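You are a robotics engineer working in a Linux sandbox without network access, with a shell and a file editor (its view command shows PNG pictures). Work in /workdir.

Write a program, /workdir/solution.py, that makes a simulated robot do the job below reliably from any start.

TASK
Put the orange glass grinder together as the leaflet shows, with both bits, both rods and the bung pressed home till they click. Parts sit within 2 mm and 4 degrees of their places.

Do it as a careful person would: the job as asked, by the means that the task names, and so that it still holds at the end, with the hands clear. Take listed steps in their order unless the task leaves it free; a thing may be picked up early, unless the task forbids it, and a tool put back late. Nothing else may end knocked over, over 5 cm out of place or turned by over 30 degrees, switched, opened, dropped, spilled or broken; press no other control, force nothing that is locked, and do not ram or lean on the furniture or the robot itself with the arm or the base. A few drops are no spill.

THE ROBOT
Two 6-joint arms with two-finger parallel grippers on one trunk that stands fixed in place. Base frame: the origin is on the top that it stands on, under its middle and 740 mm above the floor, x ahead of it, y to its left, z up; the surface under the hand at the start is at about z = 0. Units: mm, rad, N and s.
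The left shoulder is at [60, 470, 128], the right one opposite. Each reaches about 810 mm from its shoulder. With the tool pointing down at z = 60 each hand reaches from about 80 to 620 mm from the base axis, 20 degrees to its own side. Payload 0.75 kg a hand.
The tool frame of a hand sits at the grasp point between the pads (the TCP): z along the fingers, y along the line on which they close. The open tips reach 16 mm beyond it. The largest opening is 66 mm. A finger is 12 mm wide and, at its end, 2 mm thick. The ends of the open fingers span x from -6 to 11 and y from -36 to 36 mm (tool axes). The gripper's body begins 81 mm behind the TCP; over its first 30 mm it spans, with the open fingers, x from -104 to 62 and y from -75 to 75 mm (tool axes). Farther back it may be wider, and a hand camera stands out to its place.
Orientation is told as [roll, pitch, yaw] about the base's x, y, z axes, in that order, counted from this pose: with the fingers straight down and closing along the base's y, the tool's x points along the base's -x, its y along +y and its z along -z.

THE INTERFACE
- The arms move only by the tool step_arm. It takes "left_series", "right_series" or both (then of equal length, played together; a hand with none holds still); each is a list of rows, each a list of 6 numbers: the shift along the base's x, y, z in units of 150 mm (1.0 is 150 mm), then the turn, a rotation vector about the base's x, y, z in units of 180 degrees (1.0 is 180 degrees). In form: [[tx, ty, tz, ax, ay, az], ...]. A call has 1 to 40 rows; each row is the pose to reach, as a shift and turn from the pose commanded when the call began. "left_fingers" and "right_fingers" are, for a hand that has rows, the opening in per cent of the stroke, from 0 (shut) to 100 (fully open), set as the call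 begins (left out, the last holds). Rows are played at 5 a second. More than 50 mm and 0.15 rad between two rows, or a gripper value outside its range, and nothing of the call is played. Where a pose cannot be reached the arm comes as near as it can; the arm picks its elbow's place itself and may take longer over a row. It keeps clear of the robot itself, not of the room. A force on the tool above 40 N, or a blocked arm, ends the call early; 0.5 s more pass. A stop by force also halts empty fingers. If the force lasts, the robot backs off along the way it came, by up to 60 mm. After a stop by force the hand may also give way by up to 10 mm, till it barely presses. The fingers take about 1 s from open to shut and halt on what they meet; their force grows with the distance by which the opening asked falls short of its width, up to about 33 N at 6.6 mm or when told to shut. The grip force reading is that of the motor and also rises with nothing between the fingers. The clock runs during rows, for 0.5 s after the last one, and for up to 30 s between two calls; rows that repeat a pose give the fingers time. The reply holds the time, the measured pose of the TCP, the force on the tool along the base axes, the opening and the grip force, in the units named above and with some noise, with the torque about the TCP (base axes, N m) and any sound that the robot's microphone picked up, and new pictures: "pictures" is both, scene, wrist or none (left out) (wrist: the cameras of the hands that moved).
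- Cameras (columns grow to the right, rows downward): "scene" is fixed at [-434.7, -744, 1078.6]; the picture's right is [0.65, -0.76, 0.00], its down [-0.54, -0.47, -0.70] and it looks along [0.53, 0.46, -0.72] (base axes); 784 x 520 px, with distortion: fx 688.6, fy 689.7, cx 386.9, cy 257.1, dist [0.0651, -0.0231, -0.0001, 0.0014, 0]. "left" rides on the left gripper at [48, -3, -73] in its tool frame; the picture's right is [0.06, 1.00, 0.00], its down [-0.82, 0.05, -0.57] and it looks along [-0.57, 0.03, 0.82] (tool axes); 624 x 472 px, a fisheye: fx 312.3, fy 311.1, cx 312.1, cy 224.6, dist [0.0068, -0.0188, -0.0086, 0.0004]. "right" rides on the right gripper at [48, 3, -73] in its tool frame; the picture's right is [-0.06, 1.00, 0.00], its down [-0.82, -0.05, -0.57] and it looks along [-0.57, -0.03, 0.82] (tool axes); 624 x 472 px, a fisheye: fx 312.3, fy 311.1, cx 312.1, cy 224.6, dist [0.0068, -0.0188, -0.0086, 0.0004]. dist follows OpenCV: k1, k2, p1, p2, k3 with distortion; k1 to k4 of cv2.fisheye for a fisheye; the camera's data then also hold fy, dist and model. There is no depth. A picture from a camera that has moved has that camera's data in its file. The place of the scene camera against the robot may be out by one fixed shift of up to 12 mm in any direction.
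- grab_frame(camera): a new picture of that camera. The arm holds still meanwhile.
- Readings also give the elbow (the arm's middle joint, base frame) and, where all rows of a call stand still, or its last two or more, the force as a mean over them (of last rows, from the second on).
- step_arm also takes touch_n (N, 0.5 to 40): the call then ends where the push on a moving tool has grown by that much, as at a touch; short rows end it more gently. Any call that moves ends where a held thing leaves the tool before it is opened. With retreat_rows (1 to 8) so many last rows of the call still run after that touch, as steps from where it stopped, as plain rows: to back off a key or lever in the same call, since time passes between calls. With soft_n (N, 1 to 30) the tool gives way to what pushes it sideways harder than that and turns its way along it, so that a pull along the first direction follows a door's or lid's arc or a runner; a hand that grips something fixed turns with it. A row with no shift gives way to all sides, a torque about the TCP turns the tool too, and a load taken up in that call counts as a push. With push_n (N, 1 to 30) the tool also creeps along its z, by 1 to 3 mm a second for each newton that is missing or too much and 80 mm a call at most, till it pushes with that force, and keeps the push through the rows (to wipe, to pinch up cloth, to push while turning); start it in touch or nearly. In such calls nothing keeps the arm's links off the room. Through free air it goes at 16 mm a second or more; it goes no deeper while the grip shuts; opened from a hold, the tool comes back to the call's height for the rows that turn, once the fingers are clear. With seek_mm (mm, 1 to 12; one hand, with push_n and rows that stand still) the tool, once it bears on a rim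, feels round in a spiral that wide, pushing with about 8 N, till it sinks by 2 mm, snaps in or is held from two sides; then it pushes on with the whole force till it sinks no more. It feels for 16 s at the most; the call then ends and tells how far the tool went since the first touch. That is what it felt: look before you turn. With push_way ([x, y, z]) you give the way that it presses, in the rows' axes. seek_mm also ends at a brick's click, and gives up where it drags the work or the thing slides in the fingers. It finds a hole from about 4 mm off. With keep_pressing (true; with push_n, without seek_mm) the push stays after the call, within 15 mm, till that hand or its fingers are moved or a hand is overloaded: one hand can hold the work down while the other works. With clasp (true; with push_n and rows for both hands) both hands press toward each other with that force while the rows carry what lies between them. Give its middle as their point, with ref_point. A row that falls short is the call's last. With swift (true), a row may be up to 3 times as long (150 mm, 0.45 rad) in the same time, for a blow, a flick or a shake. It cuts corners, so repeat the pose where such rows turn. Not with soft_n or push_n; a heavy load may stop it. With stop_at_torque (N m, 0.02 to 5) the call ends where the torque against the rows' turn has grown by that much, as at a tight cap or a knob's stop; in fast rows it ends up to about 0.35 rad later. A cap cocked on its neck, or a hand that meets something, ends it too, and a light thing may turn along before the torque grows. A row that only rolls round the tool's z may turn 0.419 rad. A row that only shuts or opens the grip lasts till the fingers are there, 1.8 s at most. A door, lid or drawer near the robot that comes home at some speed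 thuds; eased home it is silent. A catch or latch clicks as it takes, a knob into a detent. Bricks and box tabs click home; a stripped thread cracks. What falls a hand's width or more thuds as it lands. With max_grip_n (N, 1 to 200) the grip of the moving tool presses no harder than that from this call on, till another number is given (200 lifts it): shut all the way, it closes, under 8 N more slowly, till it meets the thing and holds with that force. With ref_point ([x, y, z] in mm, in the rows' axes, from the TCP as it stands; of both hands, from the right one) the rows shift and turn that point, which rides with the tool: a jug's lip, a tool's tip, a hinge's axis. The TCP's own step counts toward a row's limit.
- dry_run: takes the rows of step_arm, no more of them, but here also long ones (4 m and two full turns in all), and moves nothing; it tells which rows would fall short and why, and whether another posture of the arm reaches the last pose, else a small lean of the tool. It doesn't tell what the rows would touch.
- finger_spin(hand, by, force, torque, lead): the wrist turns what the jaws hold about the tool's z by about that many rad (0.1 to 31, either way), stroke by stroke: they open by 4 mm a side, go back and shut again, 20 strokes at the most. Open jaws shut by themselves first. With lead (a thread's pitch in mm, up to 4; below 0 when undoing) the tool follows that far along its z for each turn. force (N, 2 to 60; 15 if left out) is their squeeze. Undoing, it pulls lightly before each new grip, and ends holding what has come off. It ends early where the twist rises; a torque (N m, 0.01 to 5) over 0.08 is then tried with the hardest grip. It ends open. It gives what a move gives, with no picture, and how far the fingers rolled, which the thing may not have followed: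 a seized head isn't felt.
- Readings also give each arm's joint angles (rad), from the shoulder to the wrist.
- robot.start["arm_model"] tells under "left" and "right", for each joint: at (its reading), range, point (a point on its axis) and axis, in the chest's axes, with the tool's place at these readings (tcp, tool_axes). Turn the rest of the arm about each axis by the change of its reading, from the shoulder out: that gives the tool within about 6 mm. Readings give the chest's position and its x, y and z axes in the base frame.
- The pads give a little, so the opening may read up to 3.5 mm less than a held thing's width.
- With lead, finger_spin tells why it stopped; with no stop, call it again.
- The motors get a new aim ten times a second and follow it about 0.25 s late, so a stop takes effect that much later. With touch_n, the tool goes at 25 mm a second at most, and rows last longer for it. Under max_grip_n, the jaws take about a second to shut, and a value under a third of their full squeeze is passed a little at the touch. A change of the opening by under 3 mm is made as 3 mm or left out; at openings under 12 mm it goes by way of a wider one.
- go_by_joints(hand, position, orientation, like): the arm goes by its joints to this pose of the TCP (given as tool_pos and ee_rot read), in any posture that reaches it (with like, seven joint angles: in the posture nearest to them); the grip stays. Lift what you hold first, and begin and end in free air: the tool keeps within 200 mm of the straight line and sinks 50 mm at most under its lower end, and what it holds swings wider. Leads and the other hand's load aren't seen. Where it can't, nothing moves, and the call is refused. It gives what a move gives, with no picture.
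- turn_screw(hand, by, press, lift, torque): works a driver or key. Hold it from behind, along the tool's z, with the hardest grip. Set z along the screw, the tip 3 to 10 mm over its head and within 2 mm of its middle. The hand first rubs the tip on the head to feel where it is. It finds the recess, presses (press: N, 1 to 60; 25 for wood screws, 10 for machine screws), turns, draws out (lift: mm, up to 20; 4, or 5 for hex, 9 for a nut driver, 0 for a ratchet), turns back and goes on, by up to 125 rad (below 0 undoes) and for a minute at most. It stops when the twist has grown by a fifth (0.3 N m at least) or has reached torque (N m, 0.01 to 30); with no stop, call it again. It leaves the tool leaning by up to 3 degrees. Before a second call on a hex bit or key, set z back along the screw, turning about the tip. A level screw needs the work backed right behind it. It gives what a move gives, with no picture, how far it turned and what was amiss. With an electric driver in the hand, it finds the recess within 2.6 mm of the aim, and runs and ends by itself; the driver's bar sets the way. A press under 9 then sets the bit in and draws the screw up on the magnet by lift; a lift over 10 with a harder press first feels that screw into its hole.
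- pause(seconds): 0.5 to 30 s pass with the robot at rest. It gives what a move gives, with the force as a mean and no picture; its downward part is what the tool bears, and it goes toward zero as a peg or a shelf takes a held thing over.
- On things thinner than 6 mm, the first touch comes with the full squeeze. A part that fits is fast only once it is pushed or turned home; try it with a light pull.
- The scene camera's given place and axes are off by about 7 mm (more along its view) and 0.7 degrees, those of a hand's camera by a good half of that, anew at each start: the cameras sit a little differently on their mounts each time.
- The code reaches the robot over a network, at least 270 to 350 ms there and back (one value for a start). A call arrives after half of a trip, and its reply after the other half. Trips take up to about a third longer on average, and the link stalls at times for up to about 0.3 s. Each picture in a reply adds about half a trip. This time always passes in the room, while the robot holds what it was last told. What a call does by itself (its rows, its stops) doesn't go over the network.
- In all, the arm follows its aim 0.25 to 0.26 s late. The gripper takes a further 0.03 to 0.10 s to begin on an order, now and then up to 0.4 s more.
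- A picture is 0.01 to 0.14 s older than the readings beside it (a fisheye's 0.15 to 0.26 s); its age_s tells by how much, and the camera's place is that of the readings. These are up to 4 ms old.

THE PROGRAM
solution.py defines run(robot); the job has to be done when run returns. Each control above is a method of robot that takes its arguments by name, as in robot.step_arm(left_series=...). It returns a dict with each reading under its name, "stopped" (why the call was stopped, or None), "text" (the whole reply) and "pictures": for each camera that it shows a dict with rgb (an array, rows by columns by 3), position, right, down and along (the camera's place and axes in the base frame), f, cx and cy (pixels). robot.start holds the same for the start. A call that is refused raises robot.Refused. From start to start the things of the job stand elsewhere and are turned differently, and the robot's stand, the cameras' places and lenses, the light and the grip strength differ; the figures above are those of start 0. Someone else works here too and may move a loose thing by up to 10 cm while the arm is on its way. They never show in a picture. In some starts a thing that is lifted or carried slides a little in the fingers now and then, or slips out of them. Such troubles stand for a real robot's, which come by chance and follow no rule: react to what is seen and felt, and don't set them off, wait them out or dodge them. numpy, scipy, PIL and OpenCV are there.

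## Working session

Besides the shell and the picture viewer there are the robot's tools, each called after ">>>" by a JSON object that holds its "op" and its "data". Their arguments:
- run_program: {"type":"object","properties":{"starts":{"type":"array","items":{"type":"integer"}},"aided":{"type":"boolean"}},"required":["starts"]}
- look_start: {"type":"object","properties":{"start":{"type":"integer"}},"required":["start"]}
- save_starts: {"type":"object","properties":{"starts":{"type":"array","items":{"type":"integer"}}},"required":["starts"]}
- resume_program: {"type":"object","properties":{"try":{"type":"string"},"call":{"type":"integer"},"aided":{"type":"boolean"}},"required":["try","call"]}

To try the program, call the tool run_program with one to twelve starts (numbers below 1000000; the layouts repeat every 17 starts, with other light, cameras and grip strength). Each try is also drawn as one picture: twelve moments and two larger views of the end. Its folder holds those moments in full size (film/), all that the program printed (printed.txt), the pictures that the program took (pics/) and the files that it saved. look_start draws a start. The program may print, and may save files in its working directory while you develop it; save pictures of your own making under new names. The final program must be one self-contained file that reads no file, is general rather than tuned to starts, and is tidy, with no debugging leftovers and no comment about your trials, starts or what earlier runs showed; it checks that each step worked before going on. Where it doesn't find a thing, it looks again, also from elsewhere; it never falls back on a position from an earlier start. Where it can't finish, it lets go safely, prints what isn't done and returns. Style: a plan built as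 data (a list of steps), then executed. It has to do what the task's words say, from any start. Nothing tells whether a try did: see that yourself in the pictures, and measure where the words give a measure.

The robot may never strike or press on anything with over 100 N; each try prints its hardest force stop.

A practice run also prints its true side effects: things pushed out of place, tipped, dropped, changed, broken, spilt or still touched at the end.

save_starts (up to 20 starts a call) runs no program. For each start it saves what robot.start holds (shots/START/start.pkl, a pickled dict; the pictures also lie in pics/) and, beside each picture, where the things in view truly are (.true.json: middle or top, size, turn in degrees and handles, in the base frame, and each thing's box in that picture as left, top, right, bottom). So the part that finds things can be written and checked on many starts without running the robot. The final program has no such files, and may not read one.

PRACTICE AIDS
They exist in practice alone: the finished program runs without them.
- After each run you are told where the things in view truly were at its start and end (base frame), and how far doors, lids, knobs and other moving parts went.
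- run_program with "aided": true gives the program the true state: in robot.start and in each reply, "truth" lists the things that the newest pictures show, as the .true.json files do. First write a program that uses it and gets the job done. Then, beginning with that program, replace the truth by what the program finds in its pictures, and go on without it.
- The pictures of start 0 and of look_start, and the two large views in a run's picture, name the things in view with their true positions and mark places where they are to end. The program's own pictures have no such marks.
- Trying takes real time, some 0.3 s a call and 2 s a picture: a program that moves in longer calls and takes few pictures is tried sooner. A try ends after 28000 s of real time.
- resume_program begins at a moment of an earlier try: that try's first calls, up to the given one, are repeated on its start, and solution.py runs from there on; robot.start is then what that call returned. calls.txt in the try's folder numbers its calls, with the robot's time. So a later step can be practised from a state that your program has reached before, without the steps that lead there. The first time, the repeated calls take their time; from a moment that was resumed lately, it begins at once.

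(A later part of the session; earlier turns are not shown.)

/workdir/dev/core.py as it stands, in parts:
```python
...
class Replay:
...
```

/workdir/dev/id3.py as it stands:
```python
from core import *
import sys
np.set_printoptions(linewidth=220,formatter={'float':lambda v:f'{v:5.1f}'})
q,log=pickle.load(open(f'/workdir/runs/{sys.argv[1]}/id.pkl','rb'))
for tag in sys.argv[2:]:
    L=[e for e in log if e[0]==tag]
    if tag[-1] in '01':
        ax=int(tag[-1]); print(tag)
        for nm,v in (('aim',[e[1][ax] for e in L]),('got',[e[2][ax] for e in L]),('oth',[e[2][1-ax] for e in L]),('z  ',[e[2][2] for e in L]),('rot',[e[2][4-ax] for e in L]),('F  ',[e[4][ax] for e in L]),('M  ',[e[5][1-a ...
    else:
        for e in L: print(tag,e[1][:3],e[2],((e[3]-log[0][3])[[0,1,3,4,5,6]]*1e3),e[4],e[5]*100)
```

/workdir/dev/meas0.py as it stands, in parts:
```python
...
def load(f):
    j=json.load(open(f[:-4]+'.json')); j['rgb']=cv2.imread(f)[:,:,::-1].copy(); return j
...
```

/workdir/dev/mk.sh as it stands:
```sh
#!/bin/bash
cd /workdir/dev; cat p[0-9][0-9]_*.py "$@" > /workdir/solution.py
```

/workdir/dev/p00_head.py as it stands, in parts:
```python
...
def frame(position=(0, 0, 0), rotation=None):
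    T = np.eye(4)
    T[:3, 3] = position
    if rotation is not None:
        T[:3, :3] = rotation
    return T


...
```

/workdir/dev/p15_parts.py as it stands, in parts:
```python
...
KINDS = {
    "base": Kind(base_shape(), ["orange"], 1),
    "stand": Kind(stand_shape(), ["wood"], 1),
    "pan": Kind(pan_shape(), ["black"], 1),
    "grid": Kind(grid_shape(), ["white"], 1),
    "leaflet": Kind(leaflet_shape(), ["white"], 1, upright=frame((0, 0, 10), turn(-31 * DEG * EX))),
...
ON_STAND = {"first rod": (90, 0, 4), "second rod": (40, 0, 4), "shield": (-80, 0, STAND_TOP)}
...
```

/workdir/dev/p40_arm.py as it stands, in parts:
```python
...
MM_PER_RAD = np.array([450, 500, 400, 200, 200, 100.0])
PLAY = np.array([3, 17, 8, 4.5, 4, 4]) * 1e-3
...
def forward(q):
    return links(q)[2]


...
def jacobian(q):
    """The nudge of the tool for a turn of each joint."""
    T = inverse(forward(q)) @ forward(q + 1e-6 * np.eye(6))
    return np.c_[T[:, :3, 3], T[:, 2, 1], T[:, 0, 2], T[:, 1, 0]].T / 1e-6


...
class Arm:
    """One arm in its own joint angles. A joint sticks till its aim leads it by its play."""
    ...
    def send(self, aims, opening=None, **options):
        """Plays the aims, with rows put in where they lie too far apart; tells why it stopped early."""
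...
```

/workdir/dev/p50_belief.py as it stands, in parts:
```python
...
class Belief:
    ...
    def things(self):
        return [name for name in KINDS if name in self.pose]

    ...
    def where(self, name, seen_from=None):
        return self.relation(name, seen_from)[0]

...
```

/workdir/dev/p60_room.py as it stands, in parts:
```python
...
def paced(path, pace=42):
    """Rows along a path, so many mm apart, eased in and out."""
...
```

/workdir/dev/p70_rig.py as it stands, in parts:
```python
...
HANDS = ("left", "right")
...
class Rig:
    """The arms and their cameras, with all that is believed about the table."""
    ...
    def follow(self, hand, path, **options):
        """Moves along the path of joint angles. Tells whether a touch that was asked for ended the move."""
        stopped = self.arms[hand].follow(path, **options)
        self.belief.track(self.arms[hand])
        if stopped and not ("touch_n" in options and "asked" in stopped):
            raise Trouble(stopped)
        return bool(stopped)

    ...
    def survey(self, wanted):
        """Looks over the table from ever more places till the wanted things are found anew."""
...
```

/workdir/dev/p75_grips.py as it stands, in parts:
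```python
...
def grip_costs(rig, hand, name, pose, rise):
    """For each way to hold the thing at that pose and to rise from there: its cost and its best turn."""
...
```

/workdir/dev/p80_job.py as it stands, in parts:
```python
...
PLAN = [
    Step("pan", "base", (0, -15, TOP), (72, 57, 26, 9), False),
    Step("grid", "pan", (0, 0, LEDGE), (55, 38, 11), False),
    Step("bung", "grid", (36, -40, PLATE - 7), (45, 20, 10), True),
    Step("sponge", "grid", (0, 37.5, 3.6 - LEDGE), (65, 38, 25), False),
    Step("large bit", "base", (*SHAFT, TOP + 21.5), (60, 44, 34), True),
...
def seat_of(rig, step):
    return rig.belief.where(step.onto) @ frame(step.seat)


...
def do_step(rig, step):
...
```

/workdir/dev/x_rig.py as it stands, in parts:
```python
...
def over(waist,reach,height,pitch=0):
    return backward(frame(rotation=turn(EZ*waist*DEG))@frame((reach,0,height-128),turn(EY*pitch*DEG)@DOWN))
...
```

>>> {"op": "run_program", "data": {"starts": [0,2], "aided": true}}

```text
start 0: the program ran to its end; ended at 284 s after 195 calls; force stops 0; side effects: none; picture: runs/012_start0/film.png
truly, at the start (base frame, mm): grinder motor base middle [259.0, -94.0, 63.0], turned -96.0 degrees; grinder water pan middle [176.0, 179.0, 13.0], turned 2.0 degrees; grinder work grid middle [166.0, -284.0, 12.0], turned 79.0 degrees; wick sponge middle [285.0, -490.0, 23.0], turned 141.0 degrees; splash shield middle [429.0, 251.0, 69.0], turned -90.0 degrees; large grinding bit middle [225.0, -410.0, 11.0], turned 141.0 degrees; small grinding bit middle [273.0, -271.0, 15.0], turned -64.0 degrees; filler bung middle [366.0, -235.0, 10.0], turned -137.0 degrees; shield rod middle [430.0, 131.0, 42.0], turned -90.0 degrees; shield rod middle [430.0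, 81.0, 42.0], turned -90.0 degrees; grinder leaflet middle [548.0, -292.0, 133.0], turned -95.0 degrees; draining stand middle [429.0, 171.0, 16.0], turned -90.0 degrees
truly, at the end (base frame, mm): grinder motor base middle [259.0, -94.0, 63.0], turned -96.0 degrees; grinder water pan middle [176.0, 179.0, 13.0], turned 2.0 degrees; grinder work grid middle [166.0, -284.0, 12.0], turned 79.0 degrees; wick sponge middle [285.0, -490.0, 23.0], turned 141.0 degrees; splash shield middle [429.0, 251.0, 69.0], turned -90.0 degrees; large grinding bit middle [225.0, -410.0, 11.0], turned 141.0 degrees; small grinding bit middle [273.0, -271.0, 15.0], turned -64.0 degrees; filler bung middle [366.0, -235.0, 10.0], turned -137.0 degrees; shield rod middle [430.0, 131.0, 42.0], turned -90.0 degrees; shield rod middle [430.0, 81.0, 42.0], turned -90.0 degrees; draining stand middle [429.0, 171.0, 16.0], turned -90.0 degrees; grinder leaflet middle [548.0, -292.0, 133.0], turned -95.0 degrees

start 2: the program ran to its end; ended at 283 s after 195 calls; force stops 0; side effects: none; picture: runs/012_start2/film.png
truly, at the start (base frame, mm): grinder motor base middle [194.0, -37.0, 63.0], turned -91.0 degrees; grinder water pan middle [144.0, 277.0, 13.0], turned -91.0 degrees; grinder work grid middle [139.0, -283.0, 12.0], turned -20.0 degrees; wick sponge middle [283.0, -161.0, 23.0], turned -172.0 degrees; splash shield middle [343.0, 319.0, 69.0], turned -84.0 degrees; large grinding bit middle [381.0, -130.0, 11.0], turned -25.0 degrees; small grinding bit middle [313.0, -421.0, 15.0], turned 36.0 degrees; filler bung middle [99.0, 83.0, 10.0], turned 7.0 degrees; shield rod middle [356.0, 200.0, 42.0], turned -84.0 degrees; shield rod middle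 [361.0, 150.0, 42.0], turned -84.0 degrees; draining stand middle [352.0, 240.0, 16.0], turned -84.0 degrees; grinder leaflet middle [550.0, -119.0, 133.0], turned -93.0 degrees
truly, at the end (base frame, mm): grinder motor base middle [194.0, -37.0, 63.0], turned -91.0 degrees; grinder water pan middle [144.0, 277.0, 13.0], turned -91.0 degrees; grinder work grid middle [139.0, -283.0, 12.0], turned -20.0 degrees; wick sponge middle [283.0, -161.0, 23.0], turned -172.0 degrees; splash shield middle [343.0, 319.0, 69.0], turned -84.0 degrees; large grinding bit middle [381.0, -130.0, 11.0], turned -25.0 degrees; small grinding bit middle [313.0, -421.0, 15.0], turned 36.0 degrees; filler bung middle [99.0, 83.0, 10.0], turned 7.0 degrees; shield rod middle [356.0, 200.0, 42.0], turned -84.0 degrees; shield rod middle [361.0, 150.0, 42.0], turned -84.0 degrees; draining stand middle [352.0, 240.0, 16.0], turned -84.0 degrees; grinder leaflet middle [550.0, -119.0, 133.0], turned -93.0 degrees
```

```bash
cd /workdir/dev && export OMP_NUM_THREADS=1 && python id3.py 012_start0 rest down plain0 plain1 vjig0 vjig1 rjig0 rjig1
```

```text
rest [  0.0   0.0   0.0] [  2.7  -0.6 -21.3  -0.1  47.0   3.7] [  0.0   0.0   0.0   0.0   0.0   0.0] [ 16.8  -0.9   4.7] [  7.0  25.5   5.0]
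rest [  0.0   0.0   0.0] [  2.6  -0.6 -21.1  -0.1  47.0   3.7] [ -1.0   0.0   2.0   0.0   0.0   0.0] [ 16.2  -0.3   4.3] [  9.4  22.1   5.0]
rest [  0.0   0.0   0.0] [  2.6  -0.5 -21.0  -0.1  47.0   3.7] [ -1.0   0.0   2.0   0.0   0.0   0.0] [ 14.3  -0.5   2.4] [  8.9  19.9   2.0]
rest [  0.0   0.0   0.0] [  2.4  -0.5 -20.6  -0.1  47.0   5.7] [ -1.0  -2.0   3.0   2.0   0.0   0.0] [ 13.3  -0.5   3.2] [ 10.3  20.1   0.0]
rest [  0.0   0.0   0.0] [  2.3  -0.4 -20.4  -0.1  47.0   5.7] [ -1.0  -2.0   3.0   2.0   0.0   0.0] [ 13.5  -0.4   3.2] [ 11.2  18.0   1.0]
rest [  0.0   0.0  -9.6] [  1.0  -0.1 -27.9  -2.1  44.0   3.7] [ -1.0 -14.0  47.0   2.0 -36.0   0.0] [  7.8  -0.4   1.1] [  5.2  21.7   2.0]
rest [  0.0   0.0  -9.6] [  1.0  -0.1 -27.7  -2.1  42.0   3.7] [ -1.0 -14.0  47.0   2.0 -36.0   0.0] [  7.4  -0.5   1.5] [  0.3  20.6   0.0]
rest [  0.0   0.0  -9.6] [  1.0  -0.2 -27.4  -2.1  42.0   3.7] [ -1.0 -14.0  47.0   2.0 -36.0   0.0] [  7.8   0.4   0.9] [  2.3  22.9   1.0]
rest [  0.0   0.0  -9.6] [  1.0  -0.2 -27.3  -2.1  42.0   3.7] [ -1.0 -16.0  47.0   2.0 -38.0   0.0] [  6.1   0.6   0.8] [ -2.4  19.0   3.0]
rest [  0.0   0.0  -9.6] [  1.0  -0.2 -27.1  -2.1  40.0   3.7] [ -1.0 -16.0  47.0   2.0 -38.0   0.0] [  6.3  -0.6   1.0] [  1.5  15.7   2.0]
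down [  0.0   0.0  -0.6] [  2.1  -0.4 -21.1  -0.1  47.0   5.7] [ -1.0  -4.0   7.0   2.0  -3.0   0.0] [ 18.0  -0.1   5.3] [  4.9  24.6   2.0]
down [  0.0   0.0  -1.2] [  1.9  -0.4 -21.0  -2.1  47.0   5.7] [ -1.0  -4.0   9.0   2.0  -3.0   0.0] [ 16.2  -0.3   4.1] [  5.7  23.9  -3.0]
down [  0.0   0.0  -1.8] [  2.4  -0.4 -21.3  -2.1  44.0   5.7] [ -1.0  -6.0  10.0   2.0  -9.0   0.0] [ 15.8  -0.3   4.3] [  2.5  20.1   3.0]
down [  0.0   0.0  -2.4] [  2.3  -0.4 -21.2  -2.1  44.0   5.7] [ -1.0  -6.0  10.0   2.0  -9.0   0.0] [ 14.6   0.1   4.5] [  7.5  27.6  -3.0]
down [  0.0   0.0  -3.0] [  2.1  -0.3 -23.1  -2.1  45.0   5.7] [ -1.0  -6.0  17.0   2.0 -14.0   0.0] [ 17.0  -0.1   5.3] [  4.6  28.8   2.0]
down [  0.0   0.0  -3.6] [  2.3  -0.1 -23.0  -2.1  44.0   3.7] [ -1.0  -7.0  19.0   2.0 -16.0   0.0] [ 13.9  -0.3   4.1] [  3.0  22.3  -1.0]
down [  0.0   0.0  -4.2] [  1.9  -0.1 -24.4  -2.1  45.0   3.7] [ -1.0  -7.0  24.0   2.0 -19.0   0.0] [ 17.0  -0.1   5.2] [  7.8  24.8  -1.0]
down [  0.0   0.0  -4.8] [  2.0  -0.1 -24.4  -2.1  44.0   3.7] [ -1.0  -9.0  26.0   2.0 -21.0   0.0] [ 13.6  -0.4   3.1] [  3.3  27.3   0.0]
down [  0.0   0.0  -5.4] [  1.9  -0.1 -24.3  -2.1  44.0   3.7] [ -1.0  -9.0  26.0   2.0 -21.0   0.0] [ 13.1   1.0   2.3] [  1.0  21.4  -2.0]
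down [  0.0   0.0  -6.0] [  2.2  -0.0 -24.2  -2.1  42.0   3.7] [ -1.0  -9.0  28.0   2.0 -22.0   0.0] [ 14.9  -0.4   4.0] [  9.1  26.3  -2.0]
down [  0.0   0.0  -6.6] [  1.9  -0.1 -26.1  -2.1  42.0   3.7] [ -1.0 -11.0  33.0   2.0 -28.0   0.0] [ 15.6   0.4   3.8] [  4.9  24.6   5.0]
down [  0.0   0.0  -7.2] [  1.6  -0.1 -26.5  -2.1  44.0   3.7] [ -1.0 -11.0  36.0   2.0 -29.0   0.0] [ 15.4  -0.2   5.1] [  5.7  23.9   3.0]
down [  0.0   0.0  -7.8] [  1.0  -0.1 -28.1  -2.1  46.0   3.7] [ -1.0 -11.0  43.0   2.0 -33.0   0.0] [ 16.7   0.6   4.9] [  1.7  20.7  -1.0]
down [  0.0   0.0  -8.4] [  0.8  -0.1 -28.0  -2.1  46.0   3.7] [ -1.0 -13.0  45.0   2.0 -33.0   0.0] [ 14.5  -0.4   4.3] [ -0.6  22.7   0.0]
down [  0.0   0.0  -9.0] [  1.0  -0.1 -28.1  -2.1  44.0   3.7] [ -1.0 -13.0  45.0   2.0 -36.0   0.0] [ 13.8  -0.1   3.5] [  4.4  22.4   2.0]
down [  0.0   0.0  -9.6] [  1.0  -0.1 -28.0  -2.1  44.0   3.7] [ -1.0 -14.0  47.0   2.0 -36.0   0.0] [ 12.5   0.1   3.4] [  1.0  21.4   1.0]
plain0
aim [  0.3   0.6   0.9   1.2   1.5   1.8   2.1   1.8   1.5   1.2   0.9   0.6   0.3  -0.0  -0.3  -0.6  -0.9  -1.2  -1.5  -1.8  -2.1  -1.8  -1.5  -1.2  -0.9  -0.6  -0.3   0.0]
got [  1.0   1.2   1.2   1.2   1.1   1.3   1.5   1.8   1.8   1.9   1.9   1.9   1.8   0.7   0.6   0.4   0.8   0.7   0.3  -0.0  -0.2  -0.3  -0.4  -0.3  -0.1   0.1   0.1   0.2]
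oth [ -0.2   0.1   0.1   0.1  -0.1  -0.1   0.0  -0.1  -0.1   0.1   0.1   0.1   0.1  -0.2  -0.3  -0.3  -0.1  -0.1  -0.1  -0.2  -0.2  -0.2  -0.1  -0.2  -0.2  -0.2  -0.2  -0.2]
z   [-26.9 -26.8 -26.5 -26.3 -25.9 -25.0 -24.5 -24.0 -23.6 -23.7 -23.5 -23.4 -23.5 -24.9 -25.0 -25.1 -25.5 -25.6 -25.9 -26.1 -26.1 -26.1 -25.9 -25.6 -23.5 -23.2 -23.1 -22.8]
rot [ 40.0  40.0  38.0  38.0  37.0  35.0  33.0  33.0  32.0  32.0  32.0  32.0  32.0  35.0  35.0  35.0  35.0  35.0  35.0  37.0  37.0  37.0  37.0  35.0  33.0  33.0  31.0  31.0]
F   [  6.8   5.9   3.2   2.5  -7.8  -6.7  -6.5  -8.7  -2.4   0.6  -0.1   8.1   6.3  13.2  11.9  10.7  12.8   6.1  13.8  12.4  12.3  10.4   1.1   1.9  -8.9   3.6  -6.0  -4.8]
M   [ 16.5  14.5   6.4   7.9 -24.7 -23.6 -18.2 -24.0 -22.3  -4.9  -4.9   5.8   2.3  22.4  21.3  21.3  24.8  -4.9  10.6   3.6   2.4  14.3   1.7   1.0 -21.4   9.9  -8.2 -10.8]
plain1
aim [  0.3   0.6   0.9   1.2   1.5   1.8   2.1   1.8   1.5   1.2   0.9   0.6   0.3  -0.0  -0.3  -0.6  -0.9  -1.2  -1.5  -1.8  -2.1  -1.8  -1.5  -1.2  -0.9  -0.6  -0.3   0.0]
got [ -0.1  -0.1  -0.1   0.1   1.0   1.0   1.2   1.2   1.4   1.4   1.3   1.3   1.2   1.1   1.0   1.0  -0.1  -0.1  -0.2  -0.3  -0.4  -0.6  -0.6  -0.6  -0.7  -0.6  -0.6  -0.6]
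oth [  0.3   0.5   0.6   0.6   0.8   0.9   0.9   0.8   0.8   0.8   0.7   0.7   0.7   0.7   0.7   0.7   0.5   0.6   0.5   0.5   0.4   0.4   0.4   0.4   0.5   0.4   0.4   0.3]
z   [-22.3 -22.0 -21.8 -21.9 -21.6 -21.5 -21.6 -21.7 -21.8 -21.9 -21.9 -22.0 -22.1 -22.1 -22.0 -22.0 -21.9 -21.9 -21.8 -21.8 -21.8 -21.9 -21.9 -21.8 -21.7 -21.7 -21.8 -21.8]
rot [ -2.1  -2.1  -2.1  -2.1  -4.1  -4.1  -4.1  -4.1  -4.1  -4.1  -4.1  -4.1  -4.1  -4.1  -4.1  -4.1  -4.1  -4.1  -4.1  -3.0  -3.0  -3.1  -4.0  -4.0  -4.0  -4.0  -4.0  -3.1]
F   [  0.1   0.2   0.7  -0.6  -0.2   0.1   1.1  -0.7  -0.1  -0.0   0.0   0.6  -0.8   0.4   0.4   0.4   0.1   0.4   0.5   0.4   0.0   0.9   0.5   0.4   0.0  -0.1   0.7  -0.8]
M   [  0.2  -0.8  -0.4  -1.0  -0.3  -0.6   4.3  -1.4   0.4   2.8  -2.1   1.4   1.3  -3.4   1.0   3.1   3.5   0.0  -0.9   3.3  -2.4   0.6  -3.0   1.0   2.5  -0.1  -0.2   1.5]
vjig0
aim [  0.3   0.6   0.9   1.2   1.5   1.8   2.1   1.8   1.5   1.2   0.9   0.6   0.3  -0.0  -0.3  -0.6  -0.9  -1.2  -1.5  -1.8  -2.1  -1.8  -1.5  -1.2  -0.9  -0.6  -0.3   0.0]
got [ -0.1   0.4  -0.1  -0.1   0.3   0.8   2.0   1.6   1.3   1.8   1.1   0.7   1.2   0.4   0.3  -0.4  -0.0  -0.4  -0.3  -0.5  -0.7  -0.9  -1.4  -0.7  -0.6  -1.2  -0.7  -0.8]
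oth [ -0.4  -0.4  -0.3  -0.2  -0.3  -0.2  -0.2  -0.1  -0.2  -0.2  -0.3  -0.4  -0.4  -0.3  -0.3  -0.3  -0.2  -0.1   0.2  -0.0  -0.0   0.0  -0.0  -0.0  -0.1   0.0   0.1  -0.2]
z   [-21.2 -20.5 -20.5 -20.0 -20.0 -18.5 -16.3 -16.6 -16.9 -18.6 -18.7 -18.9 -19.4 -20.3 -21.8 -21.6 -20.5 -21.0 -21.0 -22.8 -22.4 -23.1 -23.1 -22.5 -22.2 -21.1 -20.5 -18.8]
rot [ 30.0  26.0  30.0  28.0  26.0  24.0  18.0  19.0  21.0  19.0  24.0  26.0  22.0  26.0  28.0  31.0  28.0  30.0  30.0  31.0  31.0  31.0  35.0  30.0  30.0  31.0  28.0  28.0]
F   [  4.4   9.6   0.6   3.1   1.1  -5.7   6.6   5.1  -0.5   6.8   4.4   1.8   9.5   9.5  11.2  -0.4   9.4  10.7   6.3  12.2   9.4  12.0   5.2  10.6   7.0  -3.2   3.3   1.2]
M   [ 28.2  22.9  25.2  27.0  24.0  17.3  28.9  26.4  26.8  25.7  26.0  19.8  23.6  24.2  25.5  17.5  24.2  24.6  27.5  24.8  27.0  24.3  26.8  25.0  17.8  13.6  27.8  22.7]
vjig1
aim [  0.3   0.6   0.9   1.2   1.5   1.8   2.1   1.8   1.5   1.2   0.9   0.6   0.3  -0.0  -0.3  -0.6  -0.9  -1.2  -1.5  -1.8  -2.1  -1.8  -1.5  -1.2  -0.9  -0.6  -0.3   0.0]
got [ -0.2  -0.1  -0.0   0.1   0.2   1.2   1.3   1.5   1.5   1.5   1.5   1.4   0.2   0.2   0.1  -0.0  -0.1  -0.9  -1.1  -1.2  -1.3  -1.4  -1.3  -1.3  -1.2  -1.2  -1.1  -1.1]
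oth [ -0.4  -0.2  -0.8  -0.3  -0.3  -0.4   0.1   0.5   0.5   0.6  -0.2   0.3  -0.3   0.3  -0.0  -0.2   0.2  -0.4  -0.4  -0.1   0.2   0.2   0.4   0.4  -0.1  -0.2  -0.6   0.1]
z   [-18.6 -18.8 -18.9 -18.4 -18.2 -18.2 -18.2 -18.4 -18.6 -18.9 -19.1 -19.4 -19.4 -19.4 -19.3 -19.3 -19.4 -19.1 -18.6 -18.4 -18.4 -18.5 -18.7 -19.0 -19.2 -19.2 -18.5 -18.5]
rot [ -4.0  -4.0  -4.1  -3.0  -4.0  -3.1  -4.1  -4.1  -4.1  -4.1  -4.1  -4.0  -3.1  -4.0  -3.0  -3.0  -3.0  -3.1  -3.1  -3.0  -4.0  -4.0  -4.0  -4.0  -4.0  -4.0  -4.1  -3.0]
F   [  0.6  -0.5   0.1  -0.5  -1.0  -0.1  -1.8  -0.4   0.7  -0.1   0.4   0.5   0.5   0.1   0.0  -0.3  -0.2   0.3   0.8   0.4  -0.1  -0.6  -0.8   0.5  -0.8  -1.0   0.6   0.5]
M   [  0.2   0.4   0.6   1.0  -0.0  -1.6   1.2  -2.3  -5.8  -3.6  -1.7  -1.3   6.6  -2.0   0.5  -3.3  -0.6   0.1  -4.2   1.4   1.4  -1.3  -3.8  -5.4  -1.5   1.2  -0.9   0.7]
rjig0
aim [  0.3   0.6   0.9   1.2   1.5   1.8   2.1   1.8   1.5   1.2   0.9   0.6   0.3  -0.0  -0.3  -0.6  -0.9  -1.2  -1.5  -1.8  -2.1  -1.8  -1.5  -1.2  -0.9  -0.6  -0.3   0.0]
got [  0.7   0.9   0.8   1.0   0.4   0.5   0.6   0.7   2.1   2.1   2.0   1.6   1.3   0.1  -0.1  -0.2  -0.4  -0.5  -0.6  -0.6  -0.7  -0.8  -1.0  -0.7  -0.8  -0.8  -0.6  -0.4]
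oth [ -0.9  -0.8  -0.7  -0.6  -0.6  -0.5  -0.4  -0.2  -0.5  -0.5  -0.4  -0.4  -0.5  -0.1  -0.1  -0.0  -0.1  -0.1  -0.2  -0.5  -0.5  -0.4  -0.4  -0.4  -0.4  -0.3  -0.4  -0.2]
z   [-18.7 -18.8 -19.1 -19.2 -19.4 -19.4 -19.3 -17.4 -18.2 -18.3 -18.5 -18.6 -18.7 -22.4 -22.5 -22.5 -22.5 -22.1 -22.0 -22.2 -22.2 -22.2 -22.0 -21.8 -21.6 -21.3 -20.8 -20.6]
rot [ 21.0  21.0  21.0  21.0  23.0  23.0  23.0  23.0  15.0  16.0  17.0  19.0  21.0  26.0  28.0  28.0  28.0  30.0  30.0  30.0  30.0  30.0  31.0  29.0  29.0  30.0  28.0  28.0]
F   [  3.1   7.5   3.2   6.7  -1.2  -1.0  -9.9 -13.0  -3.2  -1.0   2.8   3.3   7.5   5.7   2.1   7.7  -5.4  -5.7   8.0   3.7   2.9   3.7  -5.0  -5.6  -1.9 -10.5  -5.1  -5.9]
M   [ 26.2  25.4 -13.0  22.5  26.9  17.7   1.3 -24.4 -20.6  -4.5 -11.7  -9.9 -12.7  -2.3 -12.9   8.6 -22.8 -26.2   6.3 -14.0 -17.3 -13.4 -24.8 -27.3 -10.1 -25.9  -3.3  -2.3]
rjig1
aim [  0.3   0.6   0.9   1.2   1.5   1.8   2.1   1.8   1.5   1.2   0.9   0.6   0.3  -0.0  -0.3  -0.6  -0.9  -1.2  -1.5  -1.8  -2.1  -1.8  -1.5  -1.2  -0.9  -0.6  -0.3   0.0]
got [ -0.2  -0.2  -0.2  -0.2  -0.1  -0.0   0.8   0.9   0.9   0.9   0.9   0.9   0.8   0.6   0.0  -0.1  -0.1  -0.2  -0.3  -0.4  -1.5  -1.6  -1.6  -1.6  -1.5  -1.5  -0.7  -0.6]
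oth [ -0.3  -0.3  -0.3  -0.3  -0.2  -0.2  -0.1   0.5   0.3   0.3   0.3   0.3   0.3   0.3   0.4   0.5   0.3   0.3   0.4   0.3   0.2   0.1   0.1   0.1   0.0   0.0  -0.0   0.0]
z   [-20.4 -20.3 -20.4 -20.4 -20.3 -20.3 -20.2 -20.3 -20.4 -20.5 -20.5 -20.5 -20.5 -20.5 -20.7 -20.6 -21.1 -21.1 -21.1 -21.1 -21.2 -21.2 -21.3 -21.4 -21.4 -21.5 -21.5 -21.6]
rot [ -2.1  -2.1  -2.1  -2.0  -2.0  -2.1  -2.0  -2.1  -2.0  -2.0  -2.0  -2.0  -2.1  -2.1  -2.0  -2.0  -2.0  -2.0  -2.1  -2.1  -2.1  -2.1  -2.0  -2.0  -1.0  -2.0  -1.0  -1.0]
F   [  1.0  -0.2  -0.0  -0.5   0.1   0.3  -1.0   0.3   0.4  -0.4  -0.2   0.5   1.2   0.4  -1.1  -0.4  -0.1   0.1   0.1  -0.2   0.2   0.5  -0.1  -0.4  -0.0  -0.2  -0.2  -0.8]
M   [ -1.7  -5.3  -1.9  -0.4   0.5  -3.9  -2.2  -3.4  -4.1  -2.8  -1.2  -2.6  -1.0   0.2  -1.4  -1.3  -0.6   0.2  -0.0   1.1  -1.6  -3.0  -3.7  -3.4   3.8  -4.4  -0.5  -0.5]
```

```bash
cd /workdir/dev && cat > x_id.py <<'EOF'
import pickle
def run(robot):
    log=[]
    arm=Arm(robot,'left'); rng=np.random.default_rng(int(abs(robot.start['right_tool_pos'][0])*10))
    def err(goal):
        T=forward(arm.joints); return np.r_[goal[:3,3]-T[:3,3],Rotation.from_matrix(goal[:3,:3]@T[:3,:3].T).as_rotvec()]
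    def Jw():
        R=forward(arm.joints)[:3,:3]; J=jacobian(arm.joints); return np.vstack([R@J[:3],R@J[3:]])
    W=np.array([1/.15,1/.15,0,140,140,140])
    arm.follow(paced(np.array([arm.joints,over(5,400,250)])))
    for trial in range(14):
        reach,z,lean,w=rng.uniform(280,550),rng.uniform(100,160),rng.choice([0,0,15,30]),rng.uniform(0,20)
        arm.play=PLAY.copy()
        arm.follow(paced(np.array([arm.joints,over(w,reach,z+60,lean)])))
        arm.play=PLAY.copy()
        arm.follow(np.array([over(w,reach,z+k,lean) for k in (52,44,36,28,20,12,6,2,0)]))
        log.append(('land',(reach,z,lean),err(forward(over(w,reach,z,lean)))))
        for v in rng.permutation(list('ABCD')):
            goal=frame((*rng.uniform(-1.5,1.5,2),0))@forward(arm.joints); es=[]
            for it in range(6):
                e=err(goal); J=Jw(); dq=np.zeros(6); rows=None
                if v=='A': f=[0,3,4,5]; dq[f]=np.linalg.lstsq(W[:,None]*J[:,f],W*e,rcond=None)[0]
                if v in 'BD': f=[0,4]; dq[f]=np.linalg.lstsq(J[:2,f],e[:2],rcond=None)[0]
                if v=='C': dq=np.linalg.solve(J,e*[1,1,0,0,0,0])
                aim=arm.aim+dq
                if v=='B':
                    away=np.array([6,0,0,0,10,0])*1e-3*(np.abs(dq)*MM_PER_RAD>0.15)
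                    arm.send([aim+away,aim+away,aim,aim])
                else: arm.send([aim,aim])
                es.append(err(goal))
            log.append((v,(reach,z,lean),np.array(es)))
    pickle.dump(log,open('id.pkl','wb'))
EOF
./mk.sh x_id.py
cat > id4.py <<'EOF'
from core import *
import sys
np.set_printoptions(linewidth=220,formatter={'float':lambda v:f'{v:5.2f}'})
log=sum([pickle.load(open(f'/workdir/runs/{r}/id.pkl','rb')) for r in sys.argv[1:]],[])
for v in sorted({e[0] for e in log}-{'land'}):
    E=np.array([e[2] for e in log if e[0]==v]); lat=np.linalg.norm(E[...,:2],axis=2); best=np.minimum.accumulate(lat,1)
    print(v,'median',np.median(lat,0),'p90',np.percentile(lat,90,0),'got<.4',(best<.4).mean(0),'<.25',(best<.25).mean(0),'z',np.abs(E[:,-1,2]).max().round(1),'rot',np.degrees(np.linalg.norm(E[:,-1,3:],axis=1)).max().round(2))
for e in log:
    if e[0]=='land': print(np.round(e[1]),e[2][:3],np.degrees(e[2][3:]))
EOF
```

```text
(no output)
```

>>> {"op": "run_program", "data": {"starts": [0,2], "aided": true}}

```text
start 0: the program ran to its end; ended at 553 s after 365 calls; force stops 0; side effects: none; picture: runs/013_start0/film.png
truly, at the start (base frame, mm): grinder motor base middle [259.0, -94.0, 63.0], turned -96.0 degrees; grinder water pan middle [176.0, 179.0, 13.0], turned 2.0 degrees; grinder work grid middle [166.0, -284.0, 12.0], turned 79.0 degrees; wick sponge middle [285.0, -490.0, 23.0], turned 141.0 degrees; splash shield middle [429.0, 251.0, 69.0], turned -90.0 degrees; large grinding bit middle [225.0, -410.0, 11.0], turned 141.0 degrees; small grinding bit middle [273.0, -271.0, 15.0], turned -64.0 degrees; filler bung middle [366.0, -235.0, 10.0], turned -137.0 degrees; shield rod middle [430.0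, 131.0, 42.0], turned -90.0 degrees; shield rod middle [430.0, 81.0, 42.0], turned -90.0 degrees; grinder leaflet middle [548.0, -292.0, 133.0], turned -95.0 degrees; draining stand middle [429.0, 171.0, 16.0], turned -90.0 degrees
truly, at the end (base frame, mm): grinder motor base middle [259.0, -94.0, 63.0], turned -96.0 degrees; grinder water pan middle [176.0, 179.0, 13.0], turned 2.0 degrees; grinder work grid middle [166.0, -284.0, 12.0], turned 79.0 degrees; wick sponge middle [285.0, -490.0, 23.0], turned 141.0 degrees; splash shield middle [429.0, 251.0, 69.0], turned -90.0 degrees; large grinding bit middle [225.0, -410.0, 11.0], turned 141.0 degrees; small grinding bit middle [273.0, -271.0, 15.0], turned -64.0 degrees; filler bung middle [366.0, -235.0, 10.0], turned -137.0 degrees; shield rod middle [430.0, 131.0, 42.0], turned -90.0 degrees; shield rod middle [430.0, 81.0, 42.0], turned -90.0 degrees; grinder leaflet middle [548.0, -292.0, 133.0], turned -95.0 degrees; draining stand middle [429.0, 171.0, 16.0], turned -90.0 degrees

start 2: the program ran to its end; ended at 551 s after 365 calls; force stops 2, the hardest at 51 N; side effects: none; picture: runs/013_start2/film.png
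truly, at the start (base frame, mm): grinder motor base middle [194.0, -37.0, 63.0], turned -91.0 degrees; grinder water pan middle [144.0, 277.0, 13.0], turned -91.0 degrees; grinder work grid middle [139.0, -283.0, 12.0], turned -20.0 degrees; wick sponge middle [283.0, -161.0, 23.0], turned -172.0 degrees; splash shield middle [343.0, 319.0, 69.0], turned -84.0 degrees; large grinding bit middle [381.0, -130.0, 11.0], turned -25.0 degrees; small grinding bit middle [313.0, -421.0, 15.0], turned 36.0 degrees; filler bung middle [99.0, 83.0, 10.0], turned 7.0 degrees; shield rod middle [356.0, 200.0, 42.0], turned -84.0 degrees; shield rod middle [361.0, 150.0, 42.0], turned -84.0 degrees; draining stand middle [352.0, 240.0, 16.0], turned -84.0 degrees; grinder leaflet middle [550.0, -119.0, 133.0], turned -93.0 degrees
truly, at the end (base frame, mm): grinder motor base middle [194.0, -37.0, 63.0], turned -91.0 degrees; grinder water pan middle [144.0, 277.0, 13.0], turned -91.0 degrees; grinder work grid middle [139.0, -283.0, 12.0], turned -20.0 degrees; wick sponge middle [283.0, -161.0, 23.0], turned -172.0 degrees; splash shield middle [343.0, 319.0, 69.0], turned -84.0 degrees; large grinding bit middle [381.0, -130.0, 11.0], turned -25.0 degrees; small grinding bit middle [313.0, -421.0, 15.0], turned 36.0 degrees; filler bung middle [99.0, 83.0, 10.0], turned 7.0 degrees; shield rod middle [356.0, 200.0, 42.0], turned -84.0 degrees; shield rod middle [361.0, 150.0, 42.0], turned -84.0 degrees; grinder leaflet middle [550.0, -119.0, 133.0], turned -93.0 degrees; draining stand middle [352.0, 240.0, 16.0], turned -84.0 degrees
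```

```bash
cd /workdir/dev && export OMP_NUM_THREADS=1 && python id4.py 013_start0 013_start2
```

```text
A median [ 0.90  0.74  0.69  0.60  0.53  0.68] p90 [ 1.50  1.56  1.19  1.31  1.11  1.16] got<.4 [ 0.11  0.18  0.29  0.39  0.54  0.57] <.25 [ 0.04  0.11  0.11  0.14  0.21  0.36] z 5.5 rot 0.69
B median [ 1.43  0.90  0.70  0.76  0.94  0.94] p90 [ 2.49  1.32  1.61  1.17  1.69  1.66] got<.4 [ 0.04  0.11  0.29  0.43  0.43  0.50] <.25 [ 0.00  0.04  0.11  0.14  0.14  0.21] z 3.9 rot 0.95
C median [ 1.09  0.85  0.63  0.61  0.66  0.64] p90 [ 1.67  1.35  1.06  1.09  0.93  0.93] got<.4 [ 0.04  0.11  0.29  0.39  0.39  0.39] <.25 [ 0.00  0.07  0.07  0.11  0.11  0.11] z 6.2 rot 0.81
D median [ 0.78  0.72  0.66  0.71  0.72  0.76] p90 [ 1.67  1.42  1.18  1.09  1.39  1.04] got<.4 [ 0.14  0.21  0.32  0.46  0.57  0.57] <.25 [ 0.07  0.14  0.21  0.29  0.29  0.29] z 6.3 rot 1.63
[403.00 112.00  0.00] [ 1.38 -0.42 -2.84] [ 0.03  0.42 -0.24]
[404.00 100.00 15.00] [ 1.05 -1.16 -1.25] [ 0.16  0.13 -0.86]
[433.00 158.00  0.00] [ 1.10  2.79  0.60] [ 0.56 -0.07 -0.22]
[402.00 143.00 15.00] [ 2.71  1.22 -0.26] [-0.09 -0.12 -0.12]
[490.00 140.00 15.00] [ 1.63  2.48  0.74] [ 0.06 -0.21  0.07]
[361.00 137.00  0.00] [ 1.86  2.41  0.74] [ 0.14 -0.07  0.23]
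[377.00 110.00  0.00] [ 0.94  2.44 -0.72] [ 0.14 -0.08 -0.23]
[406.00 141.00  0.00] [ 1.87  4.08 -1.01] [ 0.06  0.38  0.22]
[412.00 114.00 15.00] [-0.10  1.49  0.32] [-0.14  0.09  0.37]
[330.00 124.00  0.00] [ 1.34  0.34  0.85] [-0.08 -0.30  0.24]
[453.00 119.00  0.00] [ 0.81  2.29  2.13] [-0.23  0.17  0.32]
[370.00 147.00 30.00] [ 0.44  0.76  1.72] [ 0.24 -0.45 -0.12]
[302.00 108.00 30.00] [ 0.39 -0.71  1.56] [-0.01 -0.45 -0.40]
[370.00 157.00 30.00] [-0.34  2.54  0.41] [ 0.01 -0.03  0.24]
[548.00 147.00 15.00] [ 1.24  1.99  3.19] [ 0.07 -0.27  0.21]
[342.00 139.00  0.00] [ 2.70  0.20  1.92] [ 0.29  0.01  0.24]
[500.00 108.00 30.00] [ 2.89 -1.55  2.22] [ 0.35 -0.07 -0.18]
[475.00 129.00 30.00] [ 3.52 -1.33  0.36] [-0.10  0.08 -0.14]
[429.00 134.00 30.00] [ 2.04  0.18  0.68] [ 0.36 -0.18 -0.35]
[545.00 150.00  0.00] [-2.16 17.65 -58.01] [-0.59  5.01  5.54]
[368.00 159.00  0.00] [ 1.52  2.28  0.77] [ 0.13 -0.09  0.05]
[363.00 110.00  0.00] [ 3.43 -0.25  2.53] [-0.15 -0.33 -0.02]
[494.00 132.00  0.00] [ 1.63  1.09  4.64] [ 0.23 -0.61  0.00]
[442.00 140.00 15.00] [ 1.94 -0.93 -1.45] [ 0.16  0.05 -0.10]
[426.00 104.00 15.00] [ 0.64 -1.12 -2.65] [-0.09  0.93 -0.29]
[424.00 122.00  0.00] [ 1.90 -0.63  2.04] [ 0.15 -0.20 -0.30]
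[285.00 148.00 30.00] [ 0.88 -0.74  2.65] [ 0.44 -0.48 -0.67]
[518.00 146.00 30.00] [ 1.82  0.22  0.51] [ 0.10  0.04  0.41]
```

```bash
cd /workdir/dev && export OMP_NUM_THREADS=1 && cat > id5.py <<'EOF'
from core import *
import sys
np.set_printoptions(linewidth=220,formatter={'float':lambda v:f'{v:4.1f}'})
log=sum([pickle.load(open(f'/workdir/runs/{r}/id.pkl','rb')) for r in sys.argv[2:]],[])
for e in log:
    if e[0] in sys.argv[1]: print(e[0],np.round(e[1]).astype(int),'x',e[2][:,0],'y',e[2][:,1],'z',e[2][:,2],'p',e[2][:,4]*1e3)
EOF
python id5.py CD 013_start0
```

```text
D [403 112   0] x [-0.8 -0.6  0.0  0.4  0.7  0.9] y [-0.2 -0.2 -0.0 -0.0 -0.0 -0.0] z [ 1.3  1.6  1.8  2.1  2.5  2.7] p [-3.9 -3.9 -6.9 -8.8 -8.8 -9.8]
C [403 112   0] x [ 1.0  1.0  0.8  0.7 -0.6 -0.9] y [-0.9 -0.4 -0.3  0.4  0.3  0.2] z [ 0.4  0.8  0.7  0.6  1.3  1.1] p [-2.0 -2.0 -2.0 -3.9 -3.9 -3.9]
C [404 100  15] x [ 0.7  0.8  0.8  1.0  0.5  0.5] y [ 0.7 -0.4 -1.1 -1.1  1.4  0.4] z [ 1.3  2.4  3.9  4.4  4.6  4.5] p [-0.0 -3.9 -7.8 -8.8 -8.8 -8.8]
D [404 100  15] x [ 0.1 -0.3 -0.6 -0.7 -0.2 -0.3] y [-1.5 -1.4  0.7  0.8  0.1  0.1] z [ 0.4  0.8  0.7  0.6  0.7  0.7] p [-2.0 -2.0 -2.0 -2.0 -4.1 -4.1]
C [433 158   0] x [ 1.1  0.8  0.4 -0.6 -0.6 -0.6] y [ 0.3  0.1  1.1  0.7  0.1 -0.2] z [ 0.6  3.5  3.9  5.2  4.9  4.9] p [-0.0 -6.7 -6.7 -7.7 -7.7 -7.7]
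D [433 158   0] x [ 1.0 -0.4 -0.7 -0.8 -0.1 -0.1] y [ 0.4 -0.3 -0.3  0.1  0.4  0.3] z [-0.1 -0.1 -0.1  0.2  0.1  0.1] p [-0.0  6.2  7.2  7.2  2.9  2.9]
C [402 143  15] x [ 0.6  0.5  0.6  0.4  0.2 -0.1] y [ 1.1  1.0 -0.8 -0.9 -0.9  0.5] z [ 1.8  3.1  3.6  3.7  3.7  3.8] p [-3.0 -6.9 -6.9 -6.9 -6.9 -6.9]
D [402 143  15] x [-1.3 -1.1  0.2  0.7  1.2  0.9] y [ 0.4  0.1  0.1 -0.1  0.1  0.6] z [ 0.1  0.3  0.6  0.8  1.1  0.9] p [ 0.3 -0.3 -7.2 -11.2 -14.1 -12.2]
D [490 140  15] x [ 0.2  0.3  0.4  0.1 -0.4 -0.4] y [ 0.0  0.2  0.2  0.3  0.2  0.2] z [ 0.5  0.8  1.7  3.0  3.1  3.2] p [-0.0 -1.0 -1.0 -4.8 -2.9 -2.9]
C [490 140  15] x [ 0.4  0.2  0.5  0.3  0.1 -0.1] y [ 0.9  0.9 -0.5 -0.6 -0.7 -0.5] z [ 0.1  0.1 -0.2 -0.4 -0.6 -0.9] p [ 0.0  0.0  1.6  1.6  1.6  1.6]
C [361 137   0] x [ 0.1  0.5  0.7 -0.0  0.1  0.1] y [-0.6 -0.8 -0.7  1.3  0.8  0.7] z [ 0.2  0.3  0.6  0.8  0.8  1.2] p [-0.3 -1.9 -1.9 -1.9 -1.9 -3.8]
D [361 137   0] x [ 0.6 -0.2 -0.2 -0.2 -0.3 -0.1] y [ 1.2 -1.4 -1.1 -0.4  0.5  0.9] z [ 0.1  0.2  0.3  0.6  0.8  0.9] p [-0.0  4.7  4.7  4.7  4.7  2.8]
D [377 110   0] x [-0.5  0.0  0.3  0.6  0.8 -0.3] y [ 0.5 -0.1 -0.1 -0.4 -0.4 -0.5] z [ 1.4  2.0  2.3  2.5  2.8  3.2] p [ 5.4  4.4  2.5  2.5  0.6  6.0]
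C [377 110   0] x [-0.9  0.2  0.4  0.6  0.6  0.6] y [ 0.9  0.6 -0.9 -0.8 -0.8  0.3] z [ 0.2  0.8  0.9  1.1  1.2  1.2] p [ 0.0 -2.6 -2.6 -4.5 -4.2 -4.2]
C [406 141   0] x [ 0.9  0.6  0.8  0.2 -0.1 -0.4] y [-1.4 -0.4  0.0  0.5  0.5  0.6] z [ 0.1  0.1  0.9  1.8  1.6  1.4] p [ 0.0 -1.9 -4.8 -5.7 -6.3 -6.3]
D [406 141   0] x [ 0.4 -0.3 -0.7 -0.8 -0.4 -0.1] y [-1.0 -0.6 -0.5  0.1  1.7  0.9] z [-0.1 -0.4 -0.4 -0.2 -0.2 -0.4] p [-0.0  1.9  3.8  3.8 -2.5 -2.5]
D [412 114  15] x [ 0.7  0.8  0.4  0.0 -0.2 -0.4] y [ 0.1  0.4  0.3  0.1  0.1  0.3] z [ 0.2  0.3  0.2  0.1 -0.0 -0.1] p [ 0.0 -0.0  2.5  2.5  2.5  2.5]
C [412 114  15] x [-1.2 -1.2 -0.1  0.2  0.4  0.6] y [ 0.7  0.6 -0.5 -0.5 -0.5 -0.2] z [ 0.0  0.1  0.7  1.0  1.2  1.5] p [-0.0 -0.0 -2.5 -2.5 -2.5 -4.1]
D [330 124   0] x [-0.0 -0.0 -0.1  0.2  0.2  0.2] y [-0.1 -0.1  0.3  0.5  0.6  0.6] z [ 0.1  0.3  0.4  0.5  0.6  0.6] p [ 0.0  0.0  0.0 -0.0 -0.0 -0.0]
C [330 124   0] x [-0.1  0.0  0.2  0.5  0.5  0.4] y [ 1.1  0.9  0.2 -0.3 -0.4 -0.4] z [ 0.1  0.2  0.4  0.4  0.4  0.4] p [ 0.0 -1.0 -2.0 -1.2 -3.2 -1.2]
D [453 119   0] x [ 1.6  1.1  0.4 -0.8 -0.8 -0.7] y [-1.1 -0.4  0.3  0.8  0.6  0.0] z [ 0.2  0.1  0.1  0.2  0.2  0.3] p [-1.3 -0.7  0.3  6.0  6.0  6.0]
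C [453 119   0] x [-0.0  0.1 -0.2 -0.1  0.1  0.2] y [-0.6 -0.6  0.2  0.3  0.4  0.4] z [ 0.5  0.8  1.1  1.2  1.4  1.5] p [ 1.0  0.3 -1.0 -1.0 -1.0 -1.9]
D [370 147  30] x [-0.2  0.5  0.7  0.7 -0.4 -0.4] y [-0.3 -0.2 -0.1  0.2 -0.2 -0.2] z [ 1.5  2.2  2.4  2.6  2.0  2.2] p [-0.5 -3.4 -5.1 -5.1  1.8  1.8]
C [370 147  30] x [ 1.0  1.2  0.8  0.2 -0.1 -0.1] y [ 1.1 -0.7 -0.3  1.2  0.8 -0.6] z [ 0.1  0.2  1.0  1.9  2.4  2.3] p [ 0.0 -0.3 -2.0 -5.9 -7.2 -6.2]
C [302 108  30] x [ 0.4  0.7  0.4  0.4  0.5  0.5] y [-0.6  0.0  0.9  0.9  0.0 -0.1] z [ 1.2  1.7  2.1  2.5  3.4  3.5] p [-1.0 -1.0 -2.9 -2.9 -5.1 -5.1]
D [302 108  30] x [ 0.3 -1.1 -1.3 -0.3 -0.3 -0.3] y [ 0.4  0.3  0.1 -0.8 -0.0 -0.0] z [-0.9 -1.4 -1.4 -1.2 -1.4 -1.3] p [ 6.1 16.0 16.0 10.3 10.8 10.8]
D [370 157  30] x [-0.3 -0.4 -0.4 -0.4 -0.3 -0.1] y [ 0.7  0.7 -0.0 -0.3 -0.3 -0.6] z [ 0.5  0.3  0.0 -0.1  0.0  0.4] p [-5.5 -5.5 -6.4 -6.4 -6.4 -7.4]
C [370 157  30] x [ 0.9  0.9  0.8  0.7  0.4 -0.0] y [ 0.3  0.3  0.3  0.2 -0.6 -0.6] z [ 0.2  0.2  0.1 -0.0  0.9  1.0] p [-2.5 -2.5 -2.5 -2.5 -4.3 -4.3]
```

```bash
cd /workdir/dev && export OMP_NUM_THREADS=1 && cat > dbg1.py <<'EOF'
from core import *
R=Replay('010_start2'); rig=Rig(R)
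try:
    rig.survey(set(KINDS) - set(ON_STAND))
    for step in PLAN: do_step(rig,step)
except (Trouble,Done) as t: print(repr(t),len(R.log))
b=rig.belief; step=PLAN[1]
for n in b.things(): print(n,b.parent[n],b.where(n)[:3,3],b.where(n)[2,:3])
for h in HANDS:
    for pose in (b.where('grid'),seat_of(rig,step)):
        print(h,grip_costs(rig,h,'grid',pose,55)[0])
EOF
python dbg1.py
```

```text
pan left 0.05 tilt 8 False
   down False [0.97 1.86 0.57] [-0.9  2.7  1.8]
   after ['base', 'pan'] [0.71 0.17 0.59]
Trouble('no way to take hold of it') 74
base None [189.58 -40.38  -0.08] [ 0. -0.  1.]
stand None [349.25 236.09   0.13] [ 0. -0.  1.]
pan base [174.12 -39.31  72.11] [0.   0.01 1.  ]
grid None [ 147.38 -287.79   -0.02] [-0.  0.  1.]
leaflet None [ 461.75 -125.44   10.55] [ 0.01 -0.52  0.85]
shield stand [341.74 315.75  18.04] [ 0. -0.  1.]
sponge None [ 293.11 -168.53   -0.1 ] [-0. -0.  1.]
large bit None [ 391.75 -139.5    -0.12] [-0. -0.  1.]
small bit None [ 319.02 -428.93   -0.2 ] [ 0. -0.  1.]
bung None [95.1  80.15 -0.18] [-0. -0.  1.]
first rod stand [357.75 146.49   4.22] [ 0. -0.  1.]
second rod stand [353.03 196.27   4.17] [ 0. -0.  1.]
left [inf inf inf inf inf inf inf inf inf inf inf inf inf inf inf inf inf inf inf inf inf inf inf inf inf inf inf inf inf inf inf inf inf inf inf inf inf inf inf inf inf inf inf inf inf inf inf inf inf
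 inf inf inf inf inf inf inf inf inf inf inf inf inf inf inf inf inf inf inf]
left [ inf  inf  inf  inf  inf  inf  inf  inf  inf  inf  inf  inf  inf  inf  inf  inf  inf  inf  inf  inf  inf  inf  inf  inf  inf  inf  inf  inf  inf  inf  inf  inf  inf  inf  inf  inf  inf  inf  inf
 0.47 0.29 0.14 0.04 0.15 0.33 0.57 0.84 1.13 1.42 1.7  1.97 2.35  inf  inf 1.4  1.05 0.71 0.41 0.18 0.04 0.2   inf  inf  inf  inf  inf  inf  inf]
right [ inf  inf  inf  inf 1.71 0.85 0.38 0.14 0.04 0.11 0.21 0.32  inf  inf  inf  inf  inf  inf  inf  inf  inf  inf  inf 0.45 0.28 0.14 0.49  inf  inf  inf  inf  inf  inf  inf  inf  inf  inf  inf  inf
 1.05 0.43 0.14 0.04 0.12 0.22  inf  inf  inf  inf  inf  inf  inf  inf  inf  inf  inf  inf  inf  inf  inf 1.04  inf  inf  inf  inf  inf  inf  inf]
right [inf inf inf inf inf inf inf inf inf inf inf inf inf inf inf inf inf inf inf inf inf inf inf inf inf inf inf inf inf inf inf inf inf inf inf inf inf inf inf inf inf inf inf inf inf inf inf inf inf
 inf inf inf inf inf inf inf inf inf inf inf inf inf inf inf inf inf inf inf]
```

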